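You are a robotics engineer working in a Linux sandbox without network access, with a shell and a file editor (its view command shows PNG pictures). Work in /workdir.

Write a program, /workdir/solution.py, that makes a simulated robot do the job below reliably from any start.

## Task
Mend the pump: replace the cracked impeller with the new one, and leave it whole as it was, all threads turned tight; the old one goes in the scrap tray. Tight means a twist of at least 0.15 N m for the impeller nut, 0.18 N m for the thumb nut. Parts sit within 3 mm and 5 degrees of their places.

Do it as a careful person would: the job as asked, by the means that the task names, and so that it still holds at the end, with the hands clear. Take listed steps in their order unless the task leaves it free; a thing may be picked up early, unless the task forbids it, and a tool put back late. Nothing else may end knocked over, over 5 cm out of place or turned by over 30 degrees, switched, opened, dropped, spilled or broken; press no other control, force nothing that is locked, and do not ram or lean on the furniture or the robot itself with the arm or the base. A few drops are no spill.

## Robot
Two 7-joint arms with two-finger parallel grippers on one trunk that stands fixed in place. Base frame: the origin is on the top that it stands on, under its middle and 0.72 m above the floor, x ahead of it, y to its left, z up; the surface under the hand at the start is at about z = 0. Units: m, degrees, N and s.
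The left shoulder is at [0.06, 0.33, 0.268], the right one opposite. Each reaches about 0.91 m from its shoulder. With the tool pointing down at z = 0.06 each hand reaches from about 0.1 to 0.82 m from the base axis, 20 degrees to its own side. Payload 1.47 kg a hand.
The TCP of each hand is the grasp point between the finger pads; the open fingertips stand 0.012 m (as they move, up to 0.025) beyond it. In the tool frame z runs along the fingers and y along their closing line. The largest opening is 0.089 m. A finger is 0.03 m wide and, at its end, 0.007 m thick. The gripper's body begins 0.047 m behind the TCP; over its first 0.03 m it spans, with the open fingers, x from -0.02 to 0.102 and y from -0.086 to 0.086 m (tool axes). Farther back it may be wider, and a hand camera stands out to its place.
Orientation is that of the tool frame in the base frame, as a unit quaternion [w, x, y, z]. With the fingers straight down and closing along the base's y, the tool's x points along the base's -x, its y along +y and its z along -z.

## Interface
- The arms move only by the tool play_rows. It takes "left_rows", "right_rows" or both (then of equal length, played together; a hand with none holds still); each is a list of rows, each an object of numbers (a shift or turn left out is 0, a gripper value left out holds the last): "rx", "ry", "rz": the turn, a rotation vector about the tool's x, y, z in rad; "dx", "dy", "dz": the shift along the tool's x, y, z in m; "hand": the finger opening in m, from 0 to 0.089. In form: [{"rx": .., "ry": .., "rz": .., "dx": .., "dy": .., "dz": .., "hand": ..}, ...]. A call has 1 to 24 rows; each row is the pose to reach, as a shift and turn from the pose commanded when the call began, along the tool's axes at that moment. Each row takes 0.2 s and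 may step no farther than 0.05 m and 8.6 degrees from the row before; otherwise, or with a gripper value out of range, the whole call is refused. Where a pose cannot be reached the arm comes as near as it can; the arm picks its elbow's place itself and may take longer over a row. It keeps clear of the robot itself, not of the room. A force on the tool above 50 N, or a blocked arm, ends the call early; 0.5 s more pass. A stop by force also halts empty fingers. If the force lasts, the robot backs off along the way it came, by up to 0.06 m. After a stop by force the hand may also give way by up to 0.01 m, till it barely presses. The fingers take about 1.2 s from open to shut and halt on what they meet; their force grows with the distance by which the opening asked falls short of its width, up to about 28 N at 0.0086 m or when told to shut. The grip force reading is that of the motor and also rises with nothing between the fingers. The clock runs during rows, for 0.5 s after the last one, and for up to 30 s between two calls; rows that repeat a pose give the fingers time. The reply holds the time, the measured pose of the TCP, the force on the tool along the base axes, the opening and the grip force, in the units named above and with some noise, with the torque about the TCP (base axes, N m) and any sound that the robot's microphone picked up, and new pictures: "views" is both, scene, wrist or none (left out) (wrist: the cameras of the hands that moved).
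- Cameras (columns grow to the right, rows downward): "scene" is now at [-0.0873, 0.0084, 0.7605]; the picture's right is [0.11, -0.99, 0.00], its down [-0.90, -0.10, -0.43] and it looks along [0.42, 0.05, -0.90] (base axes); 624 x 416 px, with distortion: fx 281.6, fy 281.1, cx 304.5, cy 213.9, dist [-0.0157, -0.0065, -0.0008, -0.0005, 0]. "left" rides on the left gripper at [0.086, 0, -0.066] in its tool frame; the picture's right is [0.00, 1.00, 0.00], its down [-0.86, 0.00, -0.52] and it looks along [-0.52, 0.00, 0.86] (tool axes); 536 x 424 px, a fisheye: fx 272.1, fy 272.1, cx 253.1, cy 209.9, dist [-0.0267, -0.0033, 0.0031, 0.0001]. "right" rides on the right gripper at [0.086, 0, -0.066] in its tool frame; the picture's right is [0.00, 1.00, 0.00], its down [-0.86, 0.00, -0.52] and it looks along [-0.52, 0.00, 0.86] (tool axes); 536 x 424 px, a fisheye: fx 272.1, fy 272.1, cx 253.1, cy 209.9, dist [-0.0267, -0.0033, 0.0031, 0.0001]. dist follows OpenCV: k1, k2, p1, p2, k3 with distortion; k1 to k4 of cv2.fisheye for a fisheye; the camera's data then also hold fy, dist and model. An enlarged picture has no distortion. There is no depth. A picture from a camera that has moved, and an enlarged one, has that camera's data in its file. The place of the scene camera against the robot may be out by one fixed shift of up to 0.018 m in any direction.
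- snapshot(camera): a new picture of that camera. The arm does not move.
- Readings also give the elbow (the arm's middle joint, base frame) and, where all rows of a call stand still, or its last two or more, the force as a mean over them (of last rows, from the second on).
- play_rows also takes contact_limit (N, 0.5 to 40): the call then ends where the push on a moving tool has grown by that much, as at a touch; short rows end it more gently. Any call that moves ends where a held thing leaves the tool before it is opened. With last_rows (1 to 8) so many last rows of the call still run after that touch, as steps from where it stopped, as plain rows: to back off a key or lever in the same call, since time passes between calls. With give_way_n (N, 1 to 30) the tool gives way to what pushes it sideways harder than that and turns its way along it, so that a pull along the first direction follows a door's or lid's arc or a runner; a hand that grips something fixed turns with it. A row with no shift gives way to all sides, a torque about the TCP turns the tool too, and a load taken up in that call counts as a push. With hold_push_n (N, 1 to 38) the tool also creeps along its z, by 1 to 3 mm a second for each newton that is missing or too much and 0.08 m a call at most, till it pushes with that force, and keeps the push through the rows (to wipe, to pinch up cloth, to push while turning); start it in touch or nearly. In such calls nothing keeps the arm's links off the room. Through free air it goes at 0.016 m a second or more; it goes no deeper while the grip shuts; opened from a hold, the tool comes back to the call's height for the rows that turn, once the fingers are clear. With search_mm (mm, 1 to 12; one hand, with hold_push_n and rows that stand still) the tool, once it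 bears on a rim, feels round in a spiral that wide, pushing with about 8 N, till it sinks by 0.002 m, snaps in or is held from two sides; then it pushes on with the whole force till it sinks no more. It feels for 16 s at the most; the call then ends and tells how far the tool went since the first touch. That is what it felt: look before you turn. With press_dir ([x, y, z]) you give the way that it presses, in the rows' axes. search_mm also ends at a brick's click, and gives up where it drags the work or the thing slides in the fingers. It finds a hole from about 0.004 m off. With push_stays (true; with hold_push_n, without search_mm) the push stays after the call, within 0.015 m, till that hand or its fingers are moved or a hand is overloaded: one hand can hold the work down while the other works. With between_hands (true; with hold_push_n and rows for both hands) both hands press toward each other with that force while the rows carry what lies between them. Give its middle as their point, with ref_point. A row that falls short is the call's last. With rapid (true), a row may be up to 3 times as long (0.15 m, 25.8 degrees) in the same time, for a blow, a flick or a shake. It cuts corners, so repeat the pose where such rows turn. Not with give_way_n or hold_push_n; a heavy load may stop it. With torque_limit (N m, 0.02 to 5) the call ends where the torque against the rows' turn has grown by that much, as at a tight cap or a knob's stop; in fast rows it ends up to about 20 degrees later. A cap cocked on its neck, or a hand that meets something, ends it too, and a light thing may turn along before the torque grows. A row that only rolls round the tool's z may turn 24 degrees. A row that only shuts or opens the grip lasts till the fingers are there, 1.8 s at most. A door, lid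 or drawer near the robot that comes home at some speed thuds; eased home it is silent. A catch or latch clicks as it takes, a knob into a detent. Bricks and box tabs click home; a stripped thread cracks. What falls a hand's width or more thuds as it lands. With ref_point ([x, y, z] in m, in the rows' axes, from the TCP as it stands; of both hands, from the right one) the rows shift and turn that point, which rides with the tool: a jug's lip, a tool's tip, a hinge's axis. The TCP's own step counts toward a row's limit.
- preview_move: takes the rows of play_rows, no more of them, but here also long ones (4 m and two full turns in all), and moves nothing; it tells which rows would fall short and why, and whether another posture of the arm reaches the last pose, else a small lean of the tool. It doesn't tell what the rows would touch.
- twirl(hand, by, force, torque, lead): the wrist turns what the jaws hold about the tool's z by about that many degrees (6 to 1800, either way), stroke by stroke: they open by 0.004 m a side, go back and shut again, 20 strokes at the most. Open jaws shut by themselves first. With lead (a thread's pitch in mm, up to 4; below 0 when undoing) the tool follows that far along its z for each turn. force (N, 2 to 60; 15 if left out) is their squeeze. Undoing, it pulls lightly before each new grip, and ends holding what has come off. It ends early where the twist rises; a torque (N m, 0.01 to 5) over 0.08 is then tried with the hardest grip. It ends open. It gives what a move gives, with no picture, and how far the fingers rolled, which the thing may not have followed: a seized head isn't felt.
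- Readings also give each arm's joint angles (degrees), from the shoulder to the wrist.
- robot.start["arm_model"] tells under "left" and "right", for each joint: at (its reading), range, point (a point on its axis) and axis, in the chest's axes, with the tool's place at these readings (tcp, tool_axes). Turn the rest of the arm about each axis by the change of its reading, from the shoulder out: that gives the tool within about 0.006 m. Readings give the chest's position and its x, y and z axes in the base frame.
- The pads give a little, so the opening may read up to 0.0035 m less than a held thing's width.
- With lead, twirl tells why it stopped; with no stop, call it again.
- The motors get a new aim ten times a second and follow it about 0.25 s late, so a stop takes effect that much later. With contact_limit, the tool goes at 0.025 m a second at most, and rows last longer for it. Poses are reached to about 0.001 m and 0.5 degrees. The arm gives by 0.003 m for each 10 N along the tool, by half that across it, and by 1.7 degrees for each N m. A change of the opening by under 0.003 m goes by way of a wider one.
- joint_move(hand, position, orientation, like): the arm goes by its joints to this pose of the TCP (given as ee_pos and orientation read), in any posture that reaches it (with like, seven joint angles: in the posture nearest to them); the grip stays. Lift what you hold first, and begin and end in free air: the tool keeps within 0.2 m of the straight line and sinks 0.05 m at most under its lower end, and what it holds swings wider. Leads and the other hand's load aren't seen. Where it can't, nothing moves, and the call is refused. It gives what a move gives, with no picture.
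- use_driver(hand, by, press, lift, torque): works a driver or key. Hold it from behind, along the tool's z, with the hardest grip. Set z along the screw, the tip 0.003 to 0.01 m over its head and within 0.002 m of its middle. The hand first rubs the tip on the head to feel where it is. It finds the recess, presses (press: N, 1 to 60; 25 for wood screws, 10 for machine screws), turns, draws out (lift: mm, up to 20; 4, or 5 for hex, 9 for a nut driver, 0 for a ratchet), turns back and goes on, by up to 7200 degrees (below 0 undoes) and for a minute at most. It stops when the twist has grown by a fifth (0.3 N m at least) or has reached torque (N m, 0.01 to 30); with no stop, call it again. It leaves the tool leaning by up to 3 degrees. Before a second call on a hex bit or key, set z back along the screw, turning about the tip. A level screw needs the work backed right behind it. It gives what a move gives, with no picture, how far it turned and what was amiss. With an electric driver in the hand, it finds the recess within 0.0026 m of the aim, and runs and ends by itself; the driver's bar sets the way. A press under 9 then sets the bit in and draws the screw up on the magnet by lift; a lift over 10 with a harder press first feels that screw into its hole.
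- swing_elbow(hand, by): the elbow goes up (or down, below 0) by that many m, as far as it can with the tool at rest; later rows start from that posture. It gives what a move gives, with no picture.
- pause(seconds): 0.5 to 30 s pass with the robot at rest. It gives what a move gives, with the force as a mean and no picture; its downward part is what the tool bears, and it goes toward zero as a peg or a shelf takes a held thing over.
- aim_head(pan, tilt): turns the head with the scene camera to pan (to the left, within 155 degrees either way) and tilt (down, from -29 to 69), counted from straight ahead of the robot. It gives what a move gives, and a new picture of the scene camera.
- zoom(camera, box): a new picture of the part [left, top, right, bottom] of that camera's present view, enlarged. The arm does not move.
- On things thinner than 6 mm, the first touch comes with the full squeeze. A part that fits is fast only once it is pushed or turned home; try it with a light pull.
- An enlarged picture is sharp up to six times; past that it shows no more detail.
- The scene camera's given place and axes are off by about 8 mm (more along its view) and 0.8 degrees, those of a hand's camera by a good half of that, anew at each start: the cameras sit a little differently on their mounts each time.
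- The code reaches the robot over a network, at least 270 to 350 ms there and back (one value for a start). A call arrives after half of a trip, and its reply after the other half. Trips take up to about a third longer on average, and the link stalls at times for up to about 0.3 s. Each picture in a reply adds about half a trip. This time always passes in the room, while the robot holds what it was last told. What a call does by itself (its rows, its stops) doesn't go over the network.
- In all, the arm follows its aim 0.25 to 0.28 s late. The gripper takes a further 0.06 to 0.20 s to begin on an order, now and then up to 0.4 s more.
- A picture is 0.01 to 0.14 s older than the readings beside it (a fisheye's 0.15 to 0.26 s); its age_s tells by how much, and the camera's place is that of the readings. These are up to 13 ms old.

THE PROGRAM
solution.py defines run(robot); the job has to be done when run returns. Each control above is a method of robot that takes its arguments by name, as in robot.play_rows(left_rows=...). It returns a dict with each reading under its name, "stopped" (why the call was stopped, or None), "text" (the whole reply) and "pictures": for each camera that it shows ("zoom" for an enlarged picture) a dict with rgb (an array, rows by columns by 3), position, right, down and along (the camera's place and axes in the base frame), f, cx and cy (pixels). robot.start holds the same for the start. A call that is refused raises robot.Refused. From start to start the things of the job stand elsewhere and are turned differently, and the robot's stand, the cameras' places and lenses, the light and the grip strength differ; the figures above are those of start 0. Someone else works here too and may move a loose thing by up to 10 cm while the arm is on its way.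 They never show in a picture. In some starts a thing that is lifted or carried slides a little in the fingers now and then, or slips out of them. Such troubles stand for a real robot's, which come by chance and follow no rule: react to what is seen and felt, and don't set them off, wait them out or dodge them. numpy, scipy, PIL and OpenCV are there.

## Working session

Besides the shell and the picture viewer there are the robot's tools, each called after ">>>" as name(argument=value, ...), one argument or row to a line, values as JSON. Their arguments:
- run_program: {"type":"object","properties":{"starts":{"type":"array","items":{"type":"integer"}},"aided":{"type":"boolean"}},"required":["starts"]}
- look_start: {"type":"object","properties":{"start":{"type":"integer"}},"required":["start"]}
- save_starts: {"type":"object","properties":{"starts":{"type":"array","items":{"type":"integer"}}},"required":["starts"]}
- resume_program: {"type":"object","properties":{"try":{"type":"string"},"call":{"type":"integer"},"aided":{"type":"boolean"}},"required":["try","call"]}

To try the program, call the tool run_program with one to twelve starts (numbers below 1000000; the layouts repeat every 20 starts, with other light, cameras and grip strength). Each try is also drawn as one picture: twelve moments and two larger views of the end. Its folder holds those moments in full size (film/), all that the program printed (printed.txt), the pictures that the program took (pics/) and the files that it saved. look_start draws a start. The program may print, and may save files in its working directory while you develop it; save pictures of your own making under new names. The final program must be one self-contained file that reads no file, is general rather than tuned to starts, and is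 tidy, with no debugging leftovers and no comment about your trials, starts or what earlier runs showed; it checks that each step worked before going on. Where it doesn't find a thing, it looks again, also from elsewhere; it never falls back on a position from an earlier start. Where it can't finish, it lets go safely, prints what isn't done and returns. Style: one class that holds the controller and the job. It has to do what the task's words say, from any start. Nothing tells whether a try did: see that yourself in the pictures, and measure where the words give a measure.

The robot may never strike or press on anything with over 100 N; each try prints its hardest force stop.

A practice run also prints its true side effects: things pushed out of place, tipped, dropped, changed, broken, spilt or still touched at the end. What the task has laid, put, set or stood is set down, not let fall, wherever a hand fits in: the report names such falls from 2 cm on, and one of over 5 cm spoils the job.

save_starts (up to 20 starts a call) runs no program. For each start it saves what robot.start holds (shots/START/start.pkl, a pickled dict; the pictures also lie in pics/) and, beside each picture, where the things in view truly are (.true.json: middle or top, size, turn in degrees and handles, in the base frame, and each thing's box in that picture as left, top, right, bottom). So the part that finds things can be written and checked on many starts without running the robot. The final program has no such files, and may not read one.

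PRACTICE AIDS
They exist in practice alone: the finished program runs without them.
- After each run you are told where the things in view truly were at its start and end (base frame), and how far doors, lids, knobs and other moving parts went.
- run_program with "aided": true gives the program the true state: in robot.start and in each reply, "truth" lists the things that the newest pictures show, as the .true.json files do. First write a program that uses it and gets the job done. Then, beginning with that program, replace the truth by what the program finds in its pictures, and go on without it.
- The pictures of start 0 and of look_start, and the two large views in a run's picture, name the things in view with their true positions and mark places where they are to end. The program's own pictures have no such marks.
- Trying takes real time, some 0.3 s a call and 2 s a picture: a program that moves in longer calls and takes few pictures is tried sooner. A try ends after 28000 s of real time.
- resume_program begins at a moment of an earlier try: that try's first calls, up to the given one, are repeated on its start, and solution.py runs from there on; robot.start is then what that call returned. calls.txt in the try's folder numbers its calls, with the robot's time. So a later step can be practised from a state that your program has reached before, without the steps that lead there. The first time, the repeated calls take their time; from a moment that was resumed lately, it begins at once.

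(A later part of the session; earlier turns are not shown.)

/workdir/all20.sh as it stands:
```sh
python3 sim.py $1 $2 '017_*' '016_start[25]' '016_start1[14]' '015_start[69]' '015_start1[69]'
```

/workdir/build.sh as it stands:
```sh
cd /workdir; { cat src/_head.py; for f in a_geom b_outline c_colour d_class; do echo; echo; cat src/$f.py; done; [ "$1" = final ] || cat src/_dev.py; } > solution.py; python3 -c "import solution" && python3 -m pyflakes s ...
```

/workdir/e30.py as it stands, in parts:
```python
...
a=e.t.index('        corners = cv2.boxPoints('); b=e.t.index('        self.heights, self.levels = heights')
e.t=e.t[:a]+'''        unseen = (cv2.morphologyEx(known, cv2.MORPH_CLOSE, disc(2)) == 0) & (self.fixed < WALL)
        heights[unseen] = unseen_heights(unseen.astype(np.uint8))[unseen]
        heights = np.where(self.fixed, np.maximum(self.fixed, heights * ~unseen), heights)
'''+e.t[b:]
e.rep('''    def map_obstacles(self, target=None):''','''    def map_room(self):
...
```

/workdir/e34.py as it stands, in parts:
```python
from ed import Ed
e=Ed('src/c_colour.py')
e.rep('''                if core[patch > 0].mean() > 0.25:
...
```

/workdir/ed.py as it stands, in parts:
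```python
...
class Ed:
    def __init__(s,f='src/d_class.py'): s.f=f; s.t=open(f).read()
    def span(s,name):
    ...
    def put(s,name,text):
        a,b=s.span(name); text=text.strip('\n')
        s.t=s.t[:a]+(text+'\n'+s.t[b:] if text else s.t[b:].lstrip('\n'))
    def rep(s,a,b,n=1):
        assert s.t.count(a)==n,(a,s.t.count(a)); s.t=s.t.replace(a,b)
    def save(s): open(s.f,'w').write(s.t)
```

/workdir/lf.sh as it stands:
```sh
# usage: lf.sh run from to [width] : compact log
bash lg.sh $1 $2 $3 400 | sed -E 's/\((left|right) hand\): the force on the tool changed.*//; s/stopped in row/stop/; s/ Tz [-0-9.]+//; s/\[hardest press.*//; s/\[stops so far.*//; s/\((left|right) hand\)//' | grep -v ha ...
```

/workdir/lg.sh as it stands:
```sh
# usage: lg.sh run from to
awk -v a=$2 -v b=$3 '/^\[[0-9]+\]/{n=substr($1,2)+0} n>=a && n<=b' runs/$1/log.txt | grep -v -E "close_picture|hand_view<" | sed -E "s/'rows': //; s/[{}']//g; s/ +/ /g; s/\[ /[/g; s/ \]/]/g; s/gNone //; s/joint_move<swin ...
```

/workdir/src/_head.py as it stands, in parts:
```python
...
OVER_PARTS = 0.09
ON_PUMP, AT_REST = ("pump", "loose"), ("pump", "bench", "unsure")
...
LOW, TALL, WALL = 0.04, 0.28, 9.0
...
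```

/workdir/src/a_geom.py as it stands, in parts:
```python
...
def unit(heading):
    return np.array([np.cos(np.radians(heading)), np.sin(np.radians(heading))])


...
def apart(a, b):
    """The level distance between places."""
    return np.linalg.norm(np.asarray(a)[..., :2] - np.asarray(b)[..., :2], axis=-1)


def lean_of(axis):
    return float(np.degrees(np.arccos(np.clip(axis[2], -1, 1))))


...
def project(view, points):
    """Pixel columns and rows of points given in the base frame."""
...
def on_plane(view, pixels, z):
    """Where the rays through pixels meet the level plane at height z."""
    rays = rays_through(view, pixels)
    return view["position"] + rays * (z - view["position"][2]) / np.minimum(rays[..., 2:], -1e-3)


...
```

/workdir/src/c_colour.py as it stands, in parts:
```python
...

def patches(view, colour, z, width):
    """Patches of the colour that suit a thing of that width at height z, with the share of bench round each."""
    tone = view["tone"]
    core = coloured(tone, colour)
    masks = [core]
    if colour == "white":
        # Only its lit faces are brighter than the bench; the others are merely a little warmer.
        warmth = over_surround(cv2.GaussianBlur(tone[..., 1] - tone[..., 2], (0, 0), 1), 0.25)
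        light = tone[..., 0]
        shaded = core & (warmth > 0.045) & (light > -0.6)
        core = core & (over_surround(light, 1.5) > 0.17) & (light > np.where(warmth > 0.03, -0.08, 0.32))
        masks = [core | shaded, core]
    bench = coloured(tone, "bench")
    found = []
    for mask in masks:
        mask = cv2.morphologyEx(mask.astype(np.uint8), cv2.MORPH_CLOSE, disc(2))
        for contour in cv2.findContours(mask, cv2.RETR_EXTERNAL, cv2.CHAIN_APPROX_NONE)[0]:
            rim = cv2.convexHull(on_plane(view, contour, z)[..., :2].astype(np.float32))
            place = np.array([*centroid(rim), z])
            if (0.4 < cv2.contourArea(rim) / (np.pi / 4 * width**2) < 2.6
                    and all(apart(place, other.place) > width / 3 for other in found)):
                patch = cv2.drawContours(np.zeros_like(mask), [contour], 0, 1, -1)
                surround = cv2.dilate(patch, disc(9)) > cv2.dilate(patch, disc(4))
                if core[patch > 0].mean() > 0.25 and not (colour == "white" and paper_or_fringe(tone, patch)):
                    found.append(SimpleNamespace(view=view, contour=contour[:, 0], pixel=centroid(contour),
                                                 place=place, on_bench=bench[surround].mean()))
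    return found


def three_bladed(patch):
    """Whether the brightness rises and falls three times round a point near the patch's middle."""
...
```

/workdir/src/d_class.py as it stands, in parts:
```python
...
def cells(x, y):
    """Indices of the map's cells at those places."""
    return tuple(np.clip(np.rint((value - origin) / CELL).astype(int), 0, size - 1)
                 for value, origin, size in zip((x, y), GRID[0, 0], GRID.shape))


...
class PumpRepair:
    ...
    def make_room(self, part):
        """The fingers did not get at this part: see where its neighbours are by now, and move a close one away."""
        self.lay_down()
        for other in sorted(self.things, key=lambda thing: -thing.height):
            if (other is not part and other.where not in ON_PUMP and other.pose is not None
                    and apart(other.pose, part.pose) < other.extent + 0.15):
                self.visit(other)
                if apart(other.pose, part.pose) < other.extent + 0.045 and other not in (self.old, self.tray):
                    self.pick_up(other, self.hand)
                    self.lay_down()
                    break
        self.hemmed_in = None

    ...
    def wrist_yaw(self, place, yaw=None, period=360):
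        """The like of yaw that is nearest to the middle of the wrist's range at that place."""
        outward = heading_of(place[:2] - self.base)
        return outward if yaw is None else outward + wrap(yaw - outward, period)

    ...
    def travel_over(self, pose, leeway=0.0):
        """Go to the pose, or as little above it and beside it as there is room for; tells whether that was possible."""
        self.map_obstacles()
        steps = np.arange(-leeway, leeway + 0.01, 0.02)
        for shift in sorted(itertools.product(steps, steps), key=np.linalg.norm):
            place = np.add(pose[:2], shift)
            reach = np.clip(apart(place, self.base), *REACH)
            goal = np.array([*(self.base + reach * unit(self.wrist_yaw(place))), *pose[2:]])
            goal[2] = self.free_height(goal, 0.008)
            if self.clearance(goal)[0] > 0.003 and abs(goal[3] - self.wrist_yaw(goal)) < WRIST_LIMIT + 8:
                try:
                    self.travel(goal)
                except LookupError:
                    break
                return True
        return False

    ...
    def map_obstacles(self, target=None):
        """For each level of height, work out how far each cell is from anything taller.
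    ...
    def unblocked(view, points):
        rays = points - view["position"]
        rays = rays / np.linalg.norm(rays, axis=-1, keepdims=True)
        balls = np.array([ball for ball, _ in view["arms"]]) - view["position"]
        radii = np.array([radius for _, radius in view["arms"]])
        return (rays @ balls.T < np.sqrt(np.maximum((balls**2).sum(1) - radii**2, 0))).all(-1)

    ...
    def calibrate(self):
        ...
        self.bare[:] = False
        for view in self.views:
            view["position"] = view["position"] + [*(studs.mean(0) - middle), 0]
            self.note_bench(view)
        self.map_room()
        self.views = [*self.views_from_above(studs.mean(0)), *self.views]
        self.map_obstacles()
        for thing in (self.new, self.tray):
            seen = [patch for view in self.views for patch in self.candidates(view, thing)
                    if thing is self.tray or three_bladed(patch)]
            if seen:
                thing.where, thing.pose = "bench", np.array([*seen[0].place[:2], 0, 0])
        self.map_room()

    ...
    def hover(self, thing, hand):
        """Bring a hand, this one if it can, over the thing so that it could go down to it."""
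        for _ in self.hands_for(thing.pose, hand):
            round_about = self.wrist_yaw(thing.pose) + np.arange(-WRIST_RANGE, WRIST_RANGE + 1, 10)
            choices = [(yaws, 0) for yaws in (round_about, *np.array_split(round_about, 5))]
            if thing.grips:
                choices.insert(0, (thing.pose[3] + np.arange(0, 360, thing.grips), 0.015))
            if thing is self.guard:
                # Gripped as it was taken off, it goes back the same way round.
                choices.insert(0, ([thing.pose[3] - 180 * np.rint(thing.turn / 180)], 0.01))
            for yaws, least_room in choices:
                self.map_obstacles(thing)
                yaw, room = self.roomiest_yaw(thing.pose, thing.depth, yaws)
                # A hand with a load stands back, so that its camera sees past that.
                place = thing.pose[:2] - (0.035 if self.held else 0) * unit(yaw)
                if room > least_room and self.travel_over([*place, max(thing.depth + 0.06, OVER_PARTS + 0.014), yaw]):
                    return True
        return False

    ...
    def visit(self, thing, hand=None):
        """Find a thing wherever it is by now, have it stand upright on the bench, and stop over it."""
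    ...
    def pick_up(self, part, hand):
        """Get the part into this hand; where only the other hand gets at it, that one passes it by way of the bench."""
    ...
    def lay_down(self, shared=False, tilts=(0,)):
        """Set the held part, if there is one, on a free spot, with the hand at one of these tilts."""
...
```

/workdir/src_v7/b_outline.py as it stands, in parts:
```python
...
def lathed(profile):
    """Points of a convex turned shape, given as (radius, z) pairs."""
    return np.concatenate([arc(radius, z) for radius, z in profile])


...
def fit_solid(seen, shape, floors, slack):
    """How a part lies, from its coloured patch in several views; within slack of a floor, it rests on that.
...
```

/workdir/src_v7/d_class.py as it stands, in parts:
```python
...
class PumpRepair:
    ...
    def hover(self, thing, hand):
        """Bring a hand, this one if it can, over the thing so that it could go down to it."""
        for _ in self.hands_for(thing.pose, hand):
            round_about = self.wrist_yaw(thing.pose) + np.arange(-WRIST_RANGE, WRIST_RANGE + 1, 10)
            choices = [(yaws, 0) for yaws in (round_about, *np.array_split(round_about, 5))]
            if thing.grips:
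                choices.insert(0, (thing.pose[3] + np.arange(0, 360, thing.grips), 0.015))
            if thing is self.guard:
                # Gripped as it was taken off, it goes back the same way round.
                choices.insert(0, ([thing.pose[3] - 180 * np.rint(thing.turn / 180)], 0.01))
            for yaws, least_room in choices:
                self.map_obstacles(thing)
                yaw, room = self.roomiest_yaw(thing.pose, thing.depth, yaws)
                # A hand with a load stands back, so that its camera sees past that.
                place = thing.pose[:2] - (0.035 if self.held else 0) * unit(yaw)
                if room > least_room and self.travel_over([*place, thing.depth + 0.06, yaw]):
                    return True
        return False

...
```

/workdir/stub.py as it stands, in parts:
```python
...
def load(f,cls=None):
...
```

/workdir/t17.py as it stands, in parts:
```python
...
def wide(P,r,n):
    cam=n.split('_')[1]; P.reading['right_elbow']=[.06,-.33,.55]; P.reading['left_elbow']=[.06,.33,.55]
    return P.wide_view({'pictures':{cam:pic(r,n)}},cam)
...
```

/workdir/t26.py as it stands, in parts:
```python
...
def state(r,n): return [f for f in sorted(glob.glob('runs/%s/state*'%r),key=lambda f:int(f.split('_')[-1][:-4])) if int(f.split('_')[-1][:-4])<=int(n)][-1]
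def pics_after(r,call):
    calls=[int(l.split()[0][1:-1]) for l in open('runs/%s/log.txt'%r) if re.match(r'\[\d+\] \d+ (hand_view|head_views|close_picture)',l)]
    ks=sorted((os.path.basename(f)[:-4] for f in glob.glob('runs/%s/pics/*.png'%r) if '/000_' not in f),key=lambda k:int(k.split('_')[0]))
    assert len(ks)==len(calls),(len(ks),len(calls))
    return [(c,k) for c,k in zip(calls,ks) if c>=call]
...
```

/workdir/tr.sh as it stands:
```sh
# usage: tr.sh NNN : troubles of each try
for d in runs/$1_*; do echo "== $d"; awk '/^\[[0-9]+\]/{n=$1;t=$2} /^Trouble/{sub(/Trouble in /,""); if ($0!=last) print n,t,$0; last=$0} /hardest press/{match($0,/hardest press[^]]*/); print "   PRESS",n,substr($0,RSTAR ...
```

```bash
cd /workdir && grep -n -i "force\|above 50" runs/027_start25/log.txt | cut -c1-330 | head -3; for s in 22 33 28; do echo == $s; grep -E "^(CROWD|RESULT|Trouble)|LIE" runs/027_start$s/log.txt | cut -c1-170 | awk -v s=$s '(s==22&&NR>8)||(s!=22&&NR<14)' | head -30; done
```

```text
87:[67] 154 move<lift<lower {'contact_limit': 4, 'rows': '21 gNone [  0.   0. 102.  -0.]'} r [319.9 -50.   27.4] yaw -178 F [0.3, -0.3, 0.6] Tz -0.02 gap 27.4 stopped in row 21 (right hand): the force on the tool changed by as much as was asked; the commanded pose now lies on the row's line, as far along as the tool got 
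132:[108] 268 move<lift<lower {'contact_limit': 4, 'rows': '21 gNone [  0.   0. 102.  -0.]'} r [340.3   9.9  27. ] yaw -69 F [0.2, -0.4, 1.6] Tz 0.0 gap 27.4 stopped in row 21 (right hand): the force on the tool changed by as much as was asked; the commanded pose now lies on the row's line, as far along as the tool got 
150:[122] 298 move<lift<lower {'contact_limit': 4, 'rows': '22 gNone [  0.   0. 169.  -0.]'} r [ 320.1 -150.    94.5] yaw 35 F [0.4, 0.4, 0.3] Tz 0.0 gap 24.3 stopped in row 13 (right hand): the force on the tool changed by as much as was asked; the commanded pose now lies on the row's line, as far along as the tool got 
== 22
   LIE 3 impeller 5 foot [ 432.8 -109.3    0.1] lean 0 head -107 q 0.93 [([0.433, -0.107, 0.015], 0)]
Trouble in 'fetch new impeller': the fingers did not close on the new impeller
   LIE 4 impeller 5 foot [406.7 -34.1   0. ] lean 0 head -178 q 0.93 [([0.406, -0.032, 0.015], 0)]
RESULT 5 True 91 calls 290 339
CROWD near thumb nut [ 320.6 -306.9    0.  -199.3] beside far thumb nut [ 300.  -262.6    0.   -88.8]
Trouble in 'fetch far thumb nut': the far thumb nut is no longer between the fingers
   LIE 5 thumb nut 5 foot [ 318.8 -296.     0. ] lean 0 head 30 q 0.62 [([0.321, -0.307, 0.01], 0)]
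Trouble in 'fetch far thumb nut': the far thumb nut is not found
   LIE 6 thumb nut 5 foot [ 318.6 -296.     0.2] lean 2 head 29 q 0.62 [([0.321, -0.307, 0.01], 0)]
Trouble in 'fetch far thumb nut': the far thumb nut is not found
   LIE 7 thumb nut 5 foot [ 317.3 -296.5    0.9] lean 6 head 20 q 0.62 [([0.321, -0.307, 0.01], 0)]
Trouble in 'fetch far thumb nut': the far thumb nut is not found
   LIE 8 thumb nut 5 foot [ 318.4 -296.1    0.3] lean 2 head 3 q 0.62 [([0.321, -0.307, 0.01], 0)]
Trouble in 'fetch far thumb nut': the far thumb nut is not found
RESULT 4 False 608 calls 359 622
   LIE 9 thumb nut 5 foot [ 318.3 -296.2    0.3] lean 2 head 13 q 0.62 [([0.321, -0.307, 0.01], 0)]
Trouble in 'tidy': the near thumb nut is not found
   LIE 10 thumb nut 5 foot [ 318.9 -296.     0. ] lean 0 head 25 q 0.62 [([0.321, -0.307, 0.01], 0)]
Trouble in 'tidy': the far thumb nut is not found
Trouble in 'tidy': the far thumb nut is not found
Trouble in 'tidy': the far thumb nut is not found
Trouble in 'tidy': the far thumb nut is not found
== 33
Trouble in 'take off': the near thumb nut is no longer between the fingers
   LIE 0 thumb nut 5 foot [155.  -32.2  13.7] lean 89 head -180 q 0.94 [([0.145, -0.033, 0.014], 90)]
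   LIE 1 thumb nut 5 foot [311.2 -96.4  13.7] lean 90 head 168 q 0.96 [([0.302, -0.095, 0.014], 90)]
   LIE 2 thumb nut 5 foot [289.5 -88.2   0. ] lean 0 head 71 q 0.95 [([0.289, -0.089, 0.01], 0)]
CROWD near thumb nut [396.9 108.4   0.  291.8] beside impeller nut [400.7 150.5   0.   70. ]
Trouble in 'fetch impeller nut': the fingers met something on their way to the impeller nut
Trouble in 'fetch impeller nut': the fingers met something on their way to the impeller nut
Trouble in 'fetch impeller nut': the fingers met something on their way to the impeller nut
Trouble in 'fetch impeller nut': the guard is no longer between the fingers
   LIE 3 guard 5 foot [582.5  37.4  80.6] lean 149 head 148 q 0.93 [([0.564, 0.049, 0.043], 150)]
   LIE 4 guard 5 foot [498.7 -64.2  45.2] lean 90 head -47 q 0.94 [([0.528, -0.096, 0.045], 90)]
   LIE 5 guard 5 foot [ 532.4 -122.     0. ] lean 0 head -3 q 0.96 [([0.532, -0.122, 0.044], 0)]
   LIE 6 thumb nut 5 foot [395.4 104.4   0.1] lean 1 head -14 q 0.95 [([0.395, 0.104, 0.01], 0)]
== 28
CROWD near thumb nut [297.6  38.    0.  114. ] beside impeller nut [ 260.1   30.4    0.  -222.2]
Trouble in 'fetch impeller nut': the fingers met something on their way to the impeller nut
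   LIE 0 thumb nut 5 foot [300.2  39.6   0. ] lean 0 head 148 q 0.95 [([0.3, 0.039, 0.01], 0)]
Trouble in 'fetch impeller nut': the fingers did not close on the near thumb nut
   LIE 1 thumb nut 5 foot [323.4 129.7   0. ] lean 0 head 106 q 0.95 [([0.323, 0.129, 0.01], 0)]
Trouble in 'fetch impeller nut': the impeller nut is no longer between the fingers
   LIE 2 cap nut 5 foot [262.7  32.    0.1] lean 1 head -71 q 0.96 [([0.263, 0.031, 0.011], 0)]
RESULT 2 True 245 calls 175 313
CROWD new impeller [ 298.8 -220.7    0.    13. ] beside guard [ 260.1 -128.     0.   -14.7]
   LIE 3 impeller 5 foot [ 299.3 -220.     0. ] lean 0 head 1 q 0.92 [([0.302, -0.22, 0.015], 0)]
RESULT 5 True 51 calls 341 367
CROWD guard [ 302.6 -149.4    0.    88.5] beside new impeller [ 319.6 -250.4    0.   -42. ]
   LIE 4 guard 5 foot [ 302.4 -149.5    0.5] lean 1 head -38 q 0.96 [([0.303, -0.15, 0.044], 0)]
```

```bash
cd /workdir && grep -n -E "^Trouble|^CROWD|RESULT" runs/027_start25/log.txt | cut -c1-260; grep -n -E "rose|over|above|limit of|50 N" runs/027_start25/log.txt | grep -v "over_seat\|hover\|travel_over\|from_above" | cut -c1-400 | head -3
```

```text
227:CROWD guard [108.8 -86.5   0.  -42.8] beside new impeller [196.6 -92.1   0.   21.1]
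239:RESULT 0 True 13 calls 187 194
296:CROWD near thumb nut [367.8 -29.3   0.  243.3] beside far thumb nut [ 340.3   10.1    0.  -239.7]
330:RESULT 8 True 45 calls 240 267
361:CROWD impeller nut [ 331.6  -39.2    0.  -253.2] beside near thumb nut [360.2 -70.2   0.  234.4]
394:RESULT 6 True 45 calls 289 315
423:CROWD far thumb nut [ 258.7 -122.8    0.  -111.4] beside new impeller [200.4 -89.4   0.   -0.2]
435:RESULT 3 True 13 calls 335 342
481:CROWD guard [329.9   5.4   0.  -73.6] beside impeller nut [ 300.   -70.8    0.  -197.3]
504:Trouble in 'fetch impeller nut': stopped (right hand): the force on the tool passed its limit at 50 N (the readings are from after the stop); the commanded pose is now the measured one
523:Trouble in 'fetch impeller nut': the fingers met something on their way to the impeller nut
592:RESULT 1 True 165 calls 377 470
623:CROWD near thumb nut [ 375.8 -170.1    0.   302.7] beside impeller nut [ 339.9 -149.7    0.  -180.5]
632:Trouble in 'fetch impeller nut': the fingers met something on their way to the impeller nut
680:RESULT 2 True 86 calls 492 535
709:CROWD near thumb nut [292.3 -90.7   0.  508.9] beside far thumb nut [ 258.8 -123.     0.  -111.7]
718:Trouble in 'fetch far thumb nut': the fingers met something on their way to the far thumb nut
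746:Trouble in 'fetch far thumb nut': the fingers met something on their way to the far thumb nut
800:RESULT 4 True 140 calls 555 625
503:[394] 865 joint_move<swing_to<travel  r [301.1 -70.1  85.4] yaw 8 F [0.0, -0.3, 3.4] Tz 0.01 gap 70.1 q [ 45  -7   1 151   0  35  39] stopped (right hand): the force on the tool passed its limit at 50 N (the readings are from after the stop); the commanded pose is now the measured one ['stops so far: 1, the hardest at 50 N']
504:Trouble in 'fetch impeller nut': stopped (right hand): the force on the tool passed its limit at 50 N (the readings are from after the stop); the commanded pose is now the measured one
506:[396] 869 joint_move<swing_to<travel  r [294.8 -96.9  98.7] yaw -92 F [-1.0, -0.4, 0.5] Tz -0.02 gap 70.1 q [ 41 -14   3 155   1  38 136]  ['stops so far: 1, the hardest at 50 N']
```

```bash
cd /workdir && python3 - <<'E'
from ed import Ed
e=Ed('src/d_class.py')
e.rep('''max(thing.depth + 0.06, OVER_PARTS + 0.014), yaw])''','''thing.depth + 0.06, yaw])''')
e.rep('''            goal = np.array([*(self.base + reach * unit(self.wrist_yaw(place))), *pose[2:]])
''','''            place = self.base + reach * unit(self.wrist_yaw(place))
            goal = np.array([*place, max(pose[2], OVER_PARTS + 0.02), pose[3]])
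''')
e.rep('''            if (other is not part and other.where not in ON_PUMP and other.pose is not None
                    and apart(other.pose, part.pose) < other.extent + 0.15):
                self.visit(other)
                if apart(other.pose, part.pose) < other.extent + 0.045 and other not in (self.old, self.tray):
                    self.pick_up(other, self.hand)
                    self.lay_down()
                    break
''','''            if other is part or other.where in ON_PUMP or other.pose is None:
                continue
            close = other.extent + max(part.radius, 0.028)
            if apart(other.pose, part.pose) < close + 0.11:
                self.visit(other)
            if apart(other.pose, part.pose) < close and other not in (self.old, self.tray):
                self.pick_up(other, self.hand)
                self.lay_down()
                break
''')
e.put('candidates','''    def lookalikes(self, thing):
        """The poses and radii of the things at rest that are much of this one's colour."""
        alike = self.thumb_nuts + [self.old] * (self.old.where != "pump")
        found = [(other.pose, other.radius + 0.001) for other in alike
                 if thing in alike and other is not thing and other.where in AT_REST]
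        shaft_collar = self.guard.seat, 0.016
        return found + [shaft_collar] * (thing in self.thumb_nuts and self.guard.where != "pump")

    def candidates(self, view, thing):
        """Patches of the picture that may be the thing, on the bench or on the pump; the likeliest come first."""
        lookalikes = self.lookalikes(thing)
        view = blanked(view, lookalikes)
        heights = self.heights if thing is self.new else self.fixed
        level, tallest = (0.025, WALL) if thing is self.tray else (0.6 * thing.height, 0.2)
        found = [patch for patch in patches(view, thing.colour, level, thing.patch)
                 if patch.on_bench > 0.35 and heights[cells(*patch.place[:2])] < tallest]
        if thing is not self.tray and thing.pose is not None:
            found += [patch for z, holder in ((0.11, self.guard.seat), (0.02, self.tray.pose)) if holder is not None
                      for patch in patches(view, thing.colour, z, thing.patch) if apart(patch.place, holder) < 0.12]
        found = [patch for patch in found if self.unblocked(view, patch.place) and all(
            apart(on_plane(view, patch.pixel, pose[2] + 0.012), pose) > radius + 0.003 for pose, radius in lookalikes)]
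        return sorted(found, key=lambda patch: (
            thing is self.new and not three_bladed(patch),
            -patch.on_bench if thing.pose is None else apart(patch.place, thing.pose)))
''')
e.save()
e=Ed('src/c_colour.py')
e.rep('''def patches(view, colour, z, width):''','''def blanked(view, things):
    """The view with the bench's tone painted over low round things, given as pose and radius."""
    tone = view["tone"].copy()
    for pose, radius in things:
        pixels = project(view, pose[:3] + lathed([(radius, 0.004), (radius, 0.019)]))
        cv2.fillConvexPoly(tone, cv2.convexHull(np.rint(pixels).astype(np.int32)), (0, 0, 0))
    return {**view, "tone": tone}


def patches(view, colour, z, width):''')
e.save()
E
bash build.sh; bash lf.sh 027_start22 366 382 130; ls runs/027_start22/*.pkl | tr '\n' ' '
```

```text
1674 solution.py
[366] 809 lift<back_off 5 [0. 0. -90. -0.] r [299.9 -262.6 117.] yaw -124 F [0.5,-0.3,0.4] gap 0.2 
Trouble in fetch far thumb nut: the far thumb nut is no longer between the fingers
[367] 811 lift<back_off 1 g0.045 [0. 0. 0. -0.] r [300. -262.5 117.] yaw -124 F [0.3,0.6,-0.9] gap 44.5 
[370] 814 JM<travel r [303.9 -314. 99.2] yaw -133 F [-0.4,0.0,0.2] gap 70.4 q [2 -35 1 171 1 44 135] 
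[372] 818 JM<travel r [332.8 -318. 99.2] yaw -62 F [0.1,0.4,0.9] gap 70.4 q [2 -27 0 165 0 41 64] 
[374] 821 JM<travel r [344.4 -294. 100.6] yaw 7 F [0.5,-0.5,0.2] gap 70.4 q [7 -23 0 163 0 40 0] 
[376] 824 JM<travel r [324.5 -272. 100.7] yaw 77 F [-0.2,0.9,-0.5] gap 70.4 q [12 -28 0 166 0 41 -64] 
[378] 827 JM<travel r [298.5 -282.9 99.9] yaw 147 F [0.4,0.1,-0.7] gap 70.4 q [10 -35 0 171 0 44 -136] 
 LIE 5 thumb nut 5 foot [318.8 -296. 0.] lean 0 head 30 q 0.62 [([0.321,-0.307,0.01],0)]
[380] 836 JM<travel r [300. -262.7 419.7] yaw -105 F [0.5,0.1,-0.9] gap 70.4 q [12 -40 1 119 1 100 118] 
[382] 840 JM<travel r [300.2 -262.8 419.9] yaw 16 F [-0.2,1.0,0.1] gap 70.4 q [15 -40 0 119 0 100 0] 

runs/027_start22/fits.pkl runs/027_start22/lies.pkl runs/027_start22/state_000.pkl runs/027_start22/state_005.pkl runs/027_start22/state_027.pkl runs/027_start22/state_031.pkl runs/027_start22/state_068.pkl runs/027_start22/state_108.pkl runs/027_start22/state_122.pkl runs/027_start22/state_163.pkl runs/027_start22/state_177.pkl runs/027_start22/state_184.pkl runs/027_start22/state_236.pkl runs/027_start22/state_247.pkl runs/027_start22/state_254.pkl runs/027_start22/state_278.pkl runs/027_start22/state_290.pkl runs/027_start22/state_339.pkl runs/027_start22/state_348.pkl runs/027_start22/state_359.pkl runs/027_start22/state_622.pkl runs/027_start22/state_976.pkl 
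```

```bash
cd /workdir && cat > t36.py <<'E'
from t26 import *
r='027_start22'; P=load(state(r,360),S.PumpRepair); a,b=P.thumb_nuts; a.pose[:2]=[.3206,-.3069]; b.where='lost'; P.map_obstacles(); seen=[]; T=[]
for c,k in [x for x in pics_after(r,370) if 'zoom' not in x[1]][:5]:
    v=wide(P,r,k); cs=P.candidates(v,b); im=v['rgb'].copy(); seen+=cs[:1]
    for p in cs: cv2.polylines(im,[p.contour],True,(0,255,0))
    T.append(cv2.resize(im[140:300,180:340],(320,320)))
f,A,q=S.fit_solid(seen,'thumb nut',[0,.073,.14],.005); print(len(seen),f+A[:,2]*.0095,S.lean_of(A[:,2]),q)
cv2.imwrite('pics/m.png',np.hstack(T)[...,::-1])
E
python3 t36.py
```

```text
   LIE 0 thumb nut 5 foot [ 312.826 -271.3     15.702] lean 96 head -67 q 0.89 []
5 [ 0.317 -0.28   0.015] 95.97425634793765 0.8856260921764235
```

View /workdir/pics/m.png

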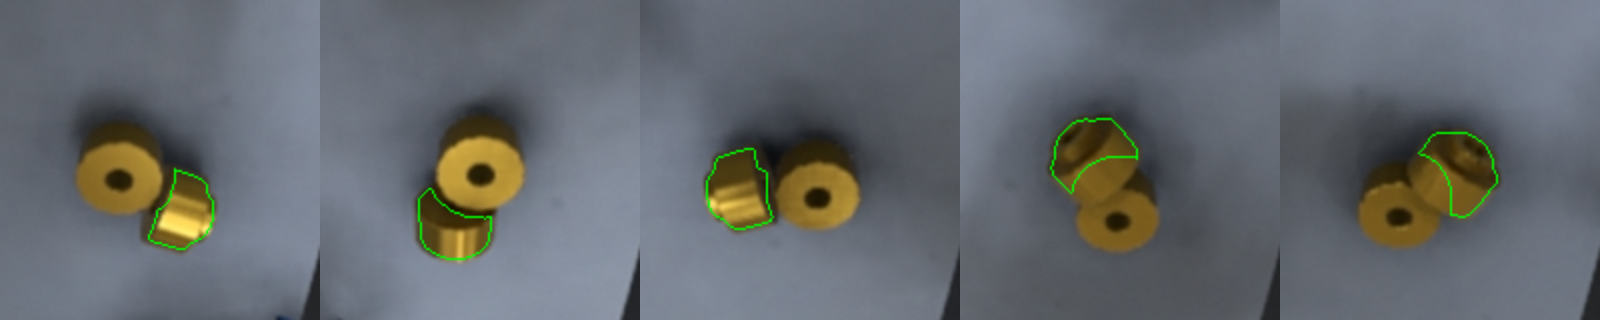

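```bash
cd /workdir && bash build.sh && bash all20.sh 0 1 | tail -1; cp -r src src_v8
```

```text
1674 solution.py
20 of 20 drops 0
```

>>> run_program(
  starts=[410,412,413,414,415,416,417,418,419,420,426,427],
)

```text
start 410: the program ran to its end; ended at 917 s after 375 calls; force stops 0; side effects: none; picture: runs/028_start410/film.png
truly, at the start (base frame, m): new impeller middle [0.214, -0.056, 0.015], turned -42.0 degrees; impeller guard middle [0.24, 0.2, 0.117], turned -90.0 degrees; impeller nut middle [0.24, 0.2, 0.12], turned -90.0 degrees; thumb nut middle [0.24, 0.263, 0.149], turned -90.0 degrees; thumb nut middle [0.24, 0.137, 0.149], turned -90.0 degrees; cracked impeller middle [0.24, 0.197, 0.095], turned -90.0 degrees; pump scrap top [0.255, 0.58, 0.004], turned -90.0 degrees; leaflet middle [0.502, 0.398, 0.133], turned -78.0 degrees; scrap tray middle [0.255, 0.58, 0.015], turned -90.0 degrees
truly, at the end (base frame, m): new impeller middle [0.24, 0.197, 0.095], turned -90.0 degrees; impeller guard middle [0.24, 0.201, 0.116], turned -90.0 degrees; impeller nut middle [0.24, 0.2, 0.12], turned 152.0 degrees; thumb nut middle [0.24, 0.263, 0.149], turned 123.0 degrees; thumb nut middle [0.24, 0.137, 0.149], turned -122.0 degrees; cracked impeller middle [0.258, 0.583, 0.019], turned 52.0 degrees; pump scrap top [0.255, 0.58, 0.004], turned -90.0 degrees
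The pump is mended. troubles 1

start 412: the program ran to its end; ended at 895 s after 355 calls; force stops 0; side effects: none; picture: runs/028_start412/film.png
truly, at the start (base frame, m): new impeller middle [0.244, -0.166, 0.015], turned -138.0 degrees; impeller guard middle [0.24, 0.113, 0.117], turned -135.0 degrees; impeller nut middle [0.24, 0.113, 0.12], turned -135.0 degrees; thumb nut middle [0.285, 0.158, 0.149], turned -135.0 degrees; thumb nut middle [0.196, 0.069, 0.149], turned -135.0 degrees; cracked impeller middle [0.239, 0.111, 0.095], turned -135.0 degrees; pump scrap top [0.52, 0.371, 0.004], turned -135.0 degrees; leaflet middle [0.638, 0.122, 0.133], turned -149.0 degrees
truly, at the end (base frame, m): new impeller middle [0.238, 0.112, 0.095], turned -137.0 degrees; impeller guard middle [0.24, 0.113, 0.116], turned -135.0 degrees; impeller nut middle [0.24, 0.113, 0.12], turned 95.0 degrees; thumb nut middle [0.285, 0.158, 0.149], turned 93.0 degrees; thumb nut middle [0.196, 0.069, 0.149], turned 85.0 degrees; cracked impeller middle [0.531, 0.373, 0.019], turned 5.0 degrees; pump scrap top [0.52, 0.371, 0.004], turned -135.0 degrees
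The pump is mended. troubles 0

start 413: the program ran to its end; ended at 930 s after 377 calls; force stops 0; side effects: none; picture: runs/028_start413/film.png
truly, at the start (base frame, m): new impeller middle [0.177, -0.036, 0.015], turned -21.0 degrees; impeller guard middle [0.19, 0.15, 0.117], turned -90.0 degrees; impeller nut middle [0.19, 0.15, 0.12], turned -90.0 degrees; thumb nut middle [0.19, 0.213, 0.149], turned -90.0 degrees; thumb nut middle [0.19, 0.087, 0.149], turned -90.0 degrees; cracked impeller middle [0.19, 0.147, 0.095], turned -90.0 degrees; pump scrap top [0.205, 0.53, 0.004], turned -90.0 degrees; leaflet middle [0.471, 0.455, 0.133], turned -75.0 degrees
truly, at the end (base frame, m): new impeller middle [0.192, 0.152, 0.095], turned 31.0 degrees; impeller guard middle [0.19, 0.151, 0.116], turned -90.0 degrees; impeller nut middle [0.19, 0.15, 0.12], turned -55.0 degrees; thumb nut middle [0.19, 0.213, 0.149], turned 68.0 degrees; thumb nut middle [0.19, 0.087, 0.149], turned -138.0 degrees; cracked impeller middle [0.205, 0.534, 0.019], turned 54.0 degrees; pump scrap top [0.205, 0.53, 0.004], turned -90.0 degrees
The pump is mended. troubles 0

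start 414: the program ran to its end; ended at 981 s after 409 calls; force stops 0; side effects: none; picture: runs/028_start414/film.png
truly, at the start (base frame, m): new impeller middle [0.023, -0.112, 0.015], turned -54.0 degrees; impeller guard middle [0.17, 0.042, 0.117], turned -135.0 degrees; impeller nut middle [0.17, 0.042, 0.12], turned -135.0 degrees; thumb nut middle [0.214, 0.087, 0.149], turned -135.0 degrees; thumb nut middle [0.125, -0.002, 0.149], turned -135.0 degrees; cracked impeller middle [0.168, 0.041, 0.095], turned -135.0 degrees; pump scrap top [0.449, 0.301, 0.004], turned -135.0 degrees; scrap tray middle [0.449, 0.301, 0.015], turned -135.0 degrees; leaflet middle [0.616, 0.093, 0.133], turned -141.0 degrees
truly, at the end (base frame, m): new impeller middle [0.169, 0.045, 0.095], turned 105.0 degrees; impeller guard middle [0.17, 0.042, 0.116], turned -135.0 degrees; impeller nut middle [0.17, 0.042, 0.12], turned 93.0 degrees; thumb nut middle [0.214, 0.087, 0.149], turned -165.0 degrees; thumb nut middle [0.125, -0.002, 0.149], turned -19.0 degrees; cracked impeller middle [0.454, 0.299, 0.019], turned -4.0 degrees; pump scrap top [0.449, 0.301, 0.004], turned -135.0 degrees
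The pump is mended. troubles 4

start 415: the program ran to its end; ended at 954 s after 387 calls; force stops 0; side effects: none; picture: runs/028_start415/film.png
truly, at the start (base frame, m): new impeller middle [0.121, -0.04, 0.015], turned 117.0 degrees; impeller guard middle [0.219, -0.205, 0.117], turned 135.0 degrees; impeller nut middle [0.219, -0.205, 0.12], turned 135.0 degrees; thumb nut middle [0.264, -0.25, 0.149], turned 135.0 degrees; thumb nut middle [0.175, -0.161, 0.149], turned 135.0 degrees; cracked impeller middle [0.217, -0.203, 0.095], turned 135.0 degrees; pump scrap top [0.477, -0.484, 0.004], turned 135.0 degrees; leaflet middle [0.223, -0.627, 0.133], turned 131.0 degrees
truly, at the end (base frame, m): new impeller middle [0.221, -0.204, 0.095], turned 14.0 degrees; impeller guard middle [0.218, -0.205, 0.116], turned 135.0 degrees; impeller nut middle [0.219, -0.205, 0.12], turned 116.0 degrees; thumb nut middle [0.264, -0.25, 0.149], turned 30.0 degrees; thumb nut middle [0.175, -0.161, 0.149], turned -4.0 degrees; cracked impeller middle [0.48, -0.485, 0.019], turned 39.0 degrees; pump scrap top [0.477, -0.484, 0.004], turned 135.0 degrees
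The pump is mended. troubles 0

start 416: the program ran to its end; ended at 909 s after 376 calls; force stops 1, the hardest at 50 N; side effects: none; picture: runs/028_start416/film.png
truly, at the start (base frame, m): new impeller middle [0.27, 0.284, 0.015], turned 9.0 degrees; impeller guard middle [0.17, 0.113, 0.117], turned -135.0 degrees; impeller nut middle [0.17, 0.113, 0.12], turned -135.0 degrees; thumb nut middle [0.214, 0.158, 0.149], turned -135.0 degrees; thumb nut middle [0.125, 0.069, 0.149], turned -135.0 degrees; cracked impeller middle [0.168, 0.111, 0.095], turned -135.0 degrees; pump scrap top [0.449, 0.371, 0.004], turned -135.0 degrees; leaflet middle [0.488, 0.09, 0.133], turned -148.0 degrees; scrap tray middle [0.449, 0.371, 0.015], turned -135.0 degrees
truly, at the end (base frame, m): new impeller middle [0.172, 0.113, 0.095], turned -16.0 degrees; impeller guard middle [0.17, 0.114, 0.116], turned -135.0 degrees; impeller nut middle [0.17, 0.113, 0.12], turned -81.0 degrees; thumb nut middle [0.214, 0.158, 0.149], turned 108.0 degrees; thumb nut middle [0.125, 0.069, 0.149], turned 46.0 degrees; cracked impeller middle [0.454, 0.373, 0.019], turned 6.0 degrees; pump scrap top [0.449, 0.371, 0.004], turned -135.0 degrees
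The pump is mended. troubles 1

start 417: the program ran to its end; ended at 989 s after 419 calls; force stops 0; side effects: none; picture: runs/028_start417/film.png
truly, at the start (base frame, m): new impeller middle [0.11, -0.111, 0.015], turned 57.0 degrees; impeller guard middle [0.134, 0.078, 0.117], turned -135.0 degrees; impeller nut middle [0.134, 0.078, 0.12], turned -135.0 degrees; thumb nut middle [0.179, 0.122, 0.149], turned -135.0 degrees; thumb nut middle [0.09, 0.033, 0.149], turned -135.0 degrees; cracked impeller middle [0.133, 0.076, 0.095], turned -135.0 degrees; pump scrap top [0.414, 0.336, 0.004], turned -135.0 degrees; leaflet middle [0.572, 0.17, 0.133], turned -143.0 degrees; scrap tray middle [0.414, 0.336, 0.015], turned -135.0 degrees
truly, at the end (base frame, m): new impeller middle [0.134, 0.08, 0.095], turned 103.0 degrees; impeller guard middle [0.134, 0.078, 0.116], turned -135.0 degrees; impeller nut middle [0.134, 0.078, 0.12], turned 168.0 degrees; thumb nut middle [0.179, 0.122, 0.149], turned 151.0 degrees; thumb nut middle [0.09, 0.033, 0.149], turned -121.0 degrees; cracked impeller middle [0.407, 0.335, 0.019], turned -179.0 degrees; pump scrap top [0.414, 0.336, 0.004], turned -135.0 degrees
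The pump is mended. troubles 0

start 418: the program ran to its end; ended at 919 s after 362 calls; force stops 0; side effects: none; picture: runs/028_start418/film.png
truly, at the start (base frame, m): new impeller middle [0.105, -0.037, 0.015], turned -141.0 degrees; impeller guard middle [0.17, 0.113, 0.117], turned -135.0 degrees; impeller nut middle [0.17, 0.113, 0.12], turned -135.0 degrees; thumb nut middle [0.214, 0.158, 0.149], turned -135.0 degrees; thumb nut middle [0.125, 0.069, 0.149], turned -135.0 degrees; cracked impeller middle [0.168, 0.111, 0.095], turned -135.0 degrees; pump scrap top [0.449, 0.371, 0.004], turned -135.0 degrees; leaflet middle [0.518, 0.034, 0.133], turned -140.0 degrees; scrap tray middle [0.449, 0.371, 0.015], turned -135.0 degrees
truly, at the end (base frame, m): new impeller middle [0.172, 0.112, 0.095], turned -15.0 degrees; impeller guard middle [0.17, 0.113, 0.116], turned -135.0 degrees; impeller nut middle [0.17, 0.113, 0.12], turned -16.0 degrees; thumb nut middle [0.214, 0.158, 0.149], turned 80.0 degrees; thumb nut middle [0.125, 0.069, 0.149], turned -166.0 degrees; cracked impeller middle [0.452, 0.374, 0.019], turned 6.0 degrees; pump scrap top [0.449, 0.371, 0.004], turned -135.0 degrees
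The pump is mended. troubles 0

start 419: the program ran to its end; ended at 893 s after 347 calls; force stops 0; side effects: none; picture: runs/028_start419/film.png
truly, at the start (base frame, m): new impeller middle [0.229, -0.014, 0.015], turned -152.0 degrees; impeller guard middle [0.24, 0.2, 0.117], turned -90.0 degrees; impeller nut middle [0.24, 0.2, 0.12], turned -90.0 degrees; thumb nut middle [0.24, 0.263, 0.149], turned -90.0 degrees; thumb nut middle [0.24, 0.137, 0.149], turned -90.0 degrees; cracked impeller middle [0.24, 0.197, 0.095], turned -90.0 degrees; pump scrap top [0.255, 0.58, 0.004], turned -90.0 degrees; leaflet middle [0.503, 0.447, 0.133], turned -110.0 degrees; scrap tray middle [0.255, 0.58, 0.015], turned -90.0 degrees
truly, at the end (base frame, m): new impeller middle [0.24, 0.198, 0.095], turned -90.0 degrees; impeller guard middle [0.241, 0.2, 0.116], turned -90.0 degrees; impeller nut middle [0.24, 0.2, 0.12], turned -124.0 degrees; thumb nut middle [0.24, 0.263, 0.149], turned -72.0 degrees; thumb nut middle [0.24, 0.137, 0.149], turned 122.0 degrees; cracked impeller middle [0.258, 0.588, 0.019], turned 53.0 degrees; pump scrap top [0.255, 0.58, 0.004], turned -90.0 degrees
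The pump is mended. troubles 0

start 420: the program ran to its end; ended at 877 s after 344 calls; force stops 0; side effects: none; picture: runs/028_start420/film.png
truly, at the start (base frame, m): new impeller middle [0.121, -0.054, 0.015], turned 145.0 degrees; impeller guard middle [0.17, 0.113, 0.117], turned -135.0 degrees; impeller nut middle [0.17, 0.113, 0.12], turned -135.0 degrees; thumb nut middle [0.214, 0.158, 0.149], turned -135.0 degrees; thumb nut middle [0.125, 0.069, 0.149], turned -135.0 degrees; cracked impeller middle [0.168, 0.111, 0.095], turned -135.0 degrees; pump scrap top [0.449, 0.371, 0.004], turned -135.0 degrees; leaflet middle [0.497, 0.053, 0.133], turned -139.0 degrees; scrap tray middle [0.449, 0.371, 0.015], turned -135.0 degrees
truly, at the end (base frame, m): new impeller middle [0.168, 0.112, 0.095], turned -136.0 degrees; impeller guard middle [0.169, 0.114, 0.116], turned -135.0 degrees; impeller nut middle [0.17, 0.113, 0.12], turned 83.0 degrees; thumb nut middle [0.214, 0.158, 0.149], turned 87.0 degrees; thumb nut middle [0.125, 0.069, 0.149], turned -165.0 degrees; cracked impeller middle [0.452, 0.372, 0.019], turned 6.0 degrees; pump scrap top [0.449, 0.371, 0.004], turned -135.0 degrees
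The pump is mended. troubles 0

start 426: the program ran to its end; ended at 846 s after 345 calls; force stops 0; side effects: none; picture: runs/028_start426/film.png
truly, at the start (base frame, m): new impeller middle [0.069, 0.087, 0.015], turned -98.0 degrees; impeller guard middle [0.24, 0.113, 0.117], turned -135.0 degrees; impeller nut middle [0.24, 0.113, 0.12], turned -135.0 degrees; thumb nut middle [0.285, 0.158, 0.149], turned -135.0 degrees; thumb nut middle [0.196, 0.069, 0.149], turned -135.0 degrees; cracked impeller middle [0.239, 0.111, 0.095], turned -135.0 degrees; pump scrap top [0.52, 0.371, 0.004], turned -135.0 degrees; leaflet middle [0.674, 0.162, 0.133], turned -128.0 degrees; scrap tray middle [0.52, 0.371, 0.015], turned -135.0 degrees
truly, at the end (base frame, m): new impeller middle [0.239, 0.112, 0.095], turned -134.0 degrees; impeller guard middle [0.241, 0.113, 0.116], turned -135.0 degrees; impeller nut middle [0.24, 0.113, 0.12], turned 86.0 degrees; thumb nut middle [0.285, 0.158, 0.149], turned 81.0 degrees; thumb nut middle [0.196, 0.069, 0.149], turned 83.0 degrees; cracked impeller middle [0.516, 0.376, 0.019], turned 6.0 degrees; pump scrap top [0.52, 0.371, 0.004], turned -135.0 degrees
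The pump is mended. troubles 0

start 427: the program ran to its end; ended at 863 s after 348 calls; force stops 0; side effects: none; picture: runs/028_start427/film.png
truly, at the start (base frame, m): new impeller middle [0.22, -0.13, 0.015], turned -46.0 degrees; impeller guard middle [0.205, 0.148, 0.117], turned -135.0 degrees; impeller nut middle [0.205, 0.148, 0.12], turned -135.0 degrees; thumb nut middle [0.25, 0.193, 0.149], turned -135.0 degrees; thumb nut middle [0.161, 0.104, 0.149], turned -135.0 degrees; cracked impeller middle [0.203, 0.147, 0.095], turned -135.0 degrees; pump scrap top [0.484, 0.407, 0.004], turned -135.0 degrees; leaflet middle [0.564, 0.222, 0.133], turned -133.0 degrees; scrap tray middle [0.484, 0.407, 0.015], turned -135.0 degrees
truly, at the end (base frame, m): new impeller middle [0.207, 0.147, 0.095], turned -15.0 degrees; impeller guard middle [0.205, 0.149, 0.116], turned -135.0 degrees; impeller nut middle [0.205, 0.148, 0.12], turned 86.0 degrees; thumb nut middle [0.25, 0.193, 0.149], turned -62.0 degrees; thumb nut middle [0.161, 0.104, 0.149], turned 84.0 degrees; cracked impeller middle [0.479, 0.406, 0.019], turned 30.0 degrees; pump scrap top [0.484, 0.407, 0.004], turned -135.0 degrees
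The pump is mended. troubles 0
```

```bash
cd /workdir && bash tr.sh 028 | cut -c1-220; n=$(grep "passed its limit" runs/028_start416/log.txt | head -1 | sed 's/^\[\([0-9]*\)\].*/\1/'); bash lf.sh 028_start416 $((n-10)) $((n+22)) 200 | grep -v TRUE
```

```text
== runs/028_start410
[279] 665 'fit the near thumb nut': the near thumb nut is no longer between the fingers
== runs/028_start412
== runs/028_start413
== runs/028_start414
[268] 645 'fit the guard': the guard sits badly in the fingers
[271] 654 'fit the guard': the guard did not come down on a free surface
[274] 659 'fit the guard': the guard is no longer between the fingers
[301] 708 'fit the guard': the guard sits badly in the fingers
== runs/028_start415
== runs/028_start416
[224] 518 'fit the impeller nut': the impeller nut sits badly in the fingers
== runs/028_start417
== runs/028_start418
== runs/028_start419
== runs/028_start420
== runs/028_start426
== runs/028_start427
[218] 509 shut_on<grasp 1 g0 [0. 0. 0. -0.] r [317.6 -249.8 27.] yaw 67 F [0.3,-1.1,-0.3] gap 24.5 
[219] 511 lift<back_off 5 [0. 0. -90. -0.] r [317.9 -250. 118.8] yaw 67 F [0.3,-0.3,-0.4] gap 24.1 
[220] 513 JM<travel r [318.3 -250. 307.9] yaw 67 F [0.9,-0.7,-1.8] gap 24.1 q [18 -41 0 139 0 82 -49] 
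[221] 516 JM<travel r [168.6 113.6 308.4] yaw -134 F [-0.6,0.4,0.4] gap 24.1 q [71 -4 4 108 0 75 -150] 
[222] 518 JM<travel r [168.5 113.2 208.] yaw -134 F [0.0,0.1,-0.3] gap 24.1 q [71 -1 5 121 0 59 -149] 
 FIT 25 cap nut at [166.9 112.7 187.4] d [-1.6 -0.5 7.4] [129.7 -2.7 3.9] q 0.80
 FIT 26 cap nut at [171.3 117.1 179.7] d [2.8 3.9 -0.3] [129.7 7.6 -12.] q 0.24
Trouble in fit the impeller nut: the impeller nut sits badly in the fingers
[225] 520 JM<travel r [168.7 112.9 308.2] yaw -134 F [-0.7,-0.3,-0.1] gap 24.1 q [70 -4 6 108 0 75 -150] 
[226] 522 JM<travel r [319.9 -250.3 308.5] yaw 152 F [0.9,0.7,0.0] gap 24.1 q [18 -41 -1 138 0 82 -134] 
[227] 524 JM<travel r [319.7 -250.2 117.8] yaw 152 F [0.4,0.8,0.2] gap 24.1 q [18 -30 -1 164 0 46 -134] 
[228] 529 lift<lower CL: 4,21 [0. 0. 103. -0.] r [319.4 -249.5 25.6] yaw 152 F [0.7,-0.2,0.4] gap 24.1 stop 21 : the force on the tool passed its limit at 50 N (the readings are from after the stop); 
[229] 531 lift<set_down 4 g0.0421 [0. 0. -60. -0.] r [319.6 -249.7 83.7] yaw 152 F [0.1,-0.1,0.2] gap 41.9 
 FIT 27 cap nut at [317.2 -249. 1.5] d [-2.8 1. 1.5] [55.6 0.8 2.5] q 0.87
[232] 536 JM<travel r [318.6 -249. 109.9] yaw 67 F [0.6,-0.5,0.4] gap 69.9 q [17 -29 0 165 0 44 -49] 
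 FIT 28 cap nut at [317.2 -248.8 2.3] d [-1.3 0.8 2.3] [55.6 1.6 -0.7] q 0.83
[234] 538 grasp<pick_up 2 g0.04 [-1.3 -1.5 0. -0.] r [316.4 -250.2 109.6] yaw 67 F [-0.5,-0.3,-1.1] gap 40.0 
[235] 542 lift<lower CL: 5,17 [0. 0. 82. -0.] r [317. -250.6 28.] yaw 67 F [0.0,0.4,0.6] gap 40.0 
[236] 544 shut_on<grasp 1 g0 [0. 0. 0. -0.] r [316.9 -250.6 28.1] yaw 67 F [0.0,-0.1,-0.3] gap 24.0 
[237] 546 lift<back_off 5 [0. 0. -90. -0.] r [316.5 -249.5 116.9] yaw 67 F [0.3,-0.5,-1.2] gap 24.0 
[238] 548 JM<travel r [316.9 -250.3 308.5] yaw 67 F [-0.6,0.7,0.0] gap 24.0 q [17 -41 0 139 0 82 -49] 
[239] 552 JM<travel r [169.9 113.2 307.9] yaw -134 F [-0.2,0.0,-0.4] gap 24.0 q [71 -4 4 108 0 75 -150] 
[240] 554 JM<travel r [169.4 113. 208.2] yaw -134 F [-0.8,0.6,0.8] gap 24.0 q [70 -1 5 121 0 59 -150] 
 FIT 29 cap nut at [166.5 111.7 180.6] d [-2.9 -1.3 0.4] [214.5 -3.4 3.4] q 0.88
[242] 556 line_up<start_thread 3 [-2.1 -0. 45. -0.] r [171.3 115.5 162.2] yaw -134 F [0.3,-0.7,-0.4] gap 24.0 
[243] 558 lift<lower CL: 6,9 [0. 0. 26. -0.] r [170.9 114.4 143.7] yaw -134 F [1.2,-0.4,0.7] gap 24.0 stop 8 
[244] 562 start_thread<screw_on TL: 0.1,14 [0.6 2.5 1.8 -300.] r [169. 114.7 142.9] yaw -74 F [1.4,-0.9,-0.3] gap 24.0 
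[245] 563 lift<on_thread 1 [0. 0. -3. -0.] r [169.1 114.7 142.9] yaw -74 F [4.3,1.6,-5.6] gap 24.0 
[246] 565 screw_on<install 1 g0.036000000000000004 [0. 0. 0. -0.] r [169. 114.7 142.9] yaw -74 F [-1.3,0.3,-0.1] gap 35.4 
[247] 566 JM<screw_on r [169.2 113.5 144.] yaw -74 F [-0.6,0.3,-0.5] gap 35.4 q [72 3 4 127 0 48 150] 
[248] 569 screw_on<install 15 g0.036000000000000004 [0. 0. 0. 300.] r [168.7 113.6 143.9] yaw -133 F [0.0,-0.4,-0.4] gap 35.4 
[249] 574 screw_on<install TL: 0.08,15 g0.02 [0. 0. 0.8 -300.] r [169.7 112.8 143.] yaw -74 F [2.4,0.5,-0.7] gap 23.8 
[250] 578 screw_on<install 15 g0.036000000000000004 [0. 0. 0. 300.] r [168.4 113.1 142.5] yaw -134 F [0.0,-0.4,0.7] gap 35.8 
```

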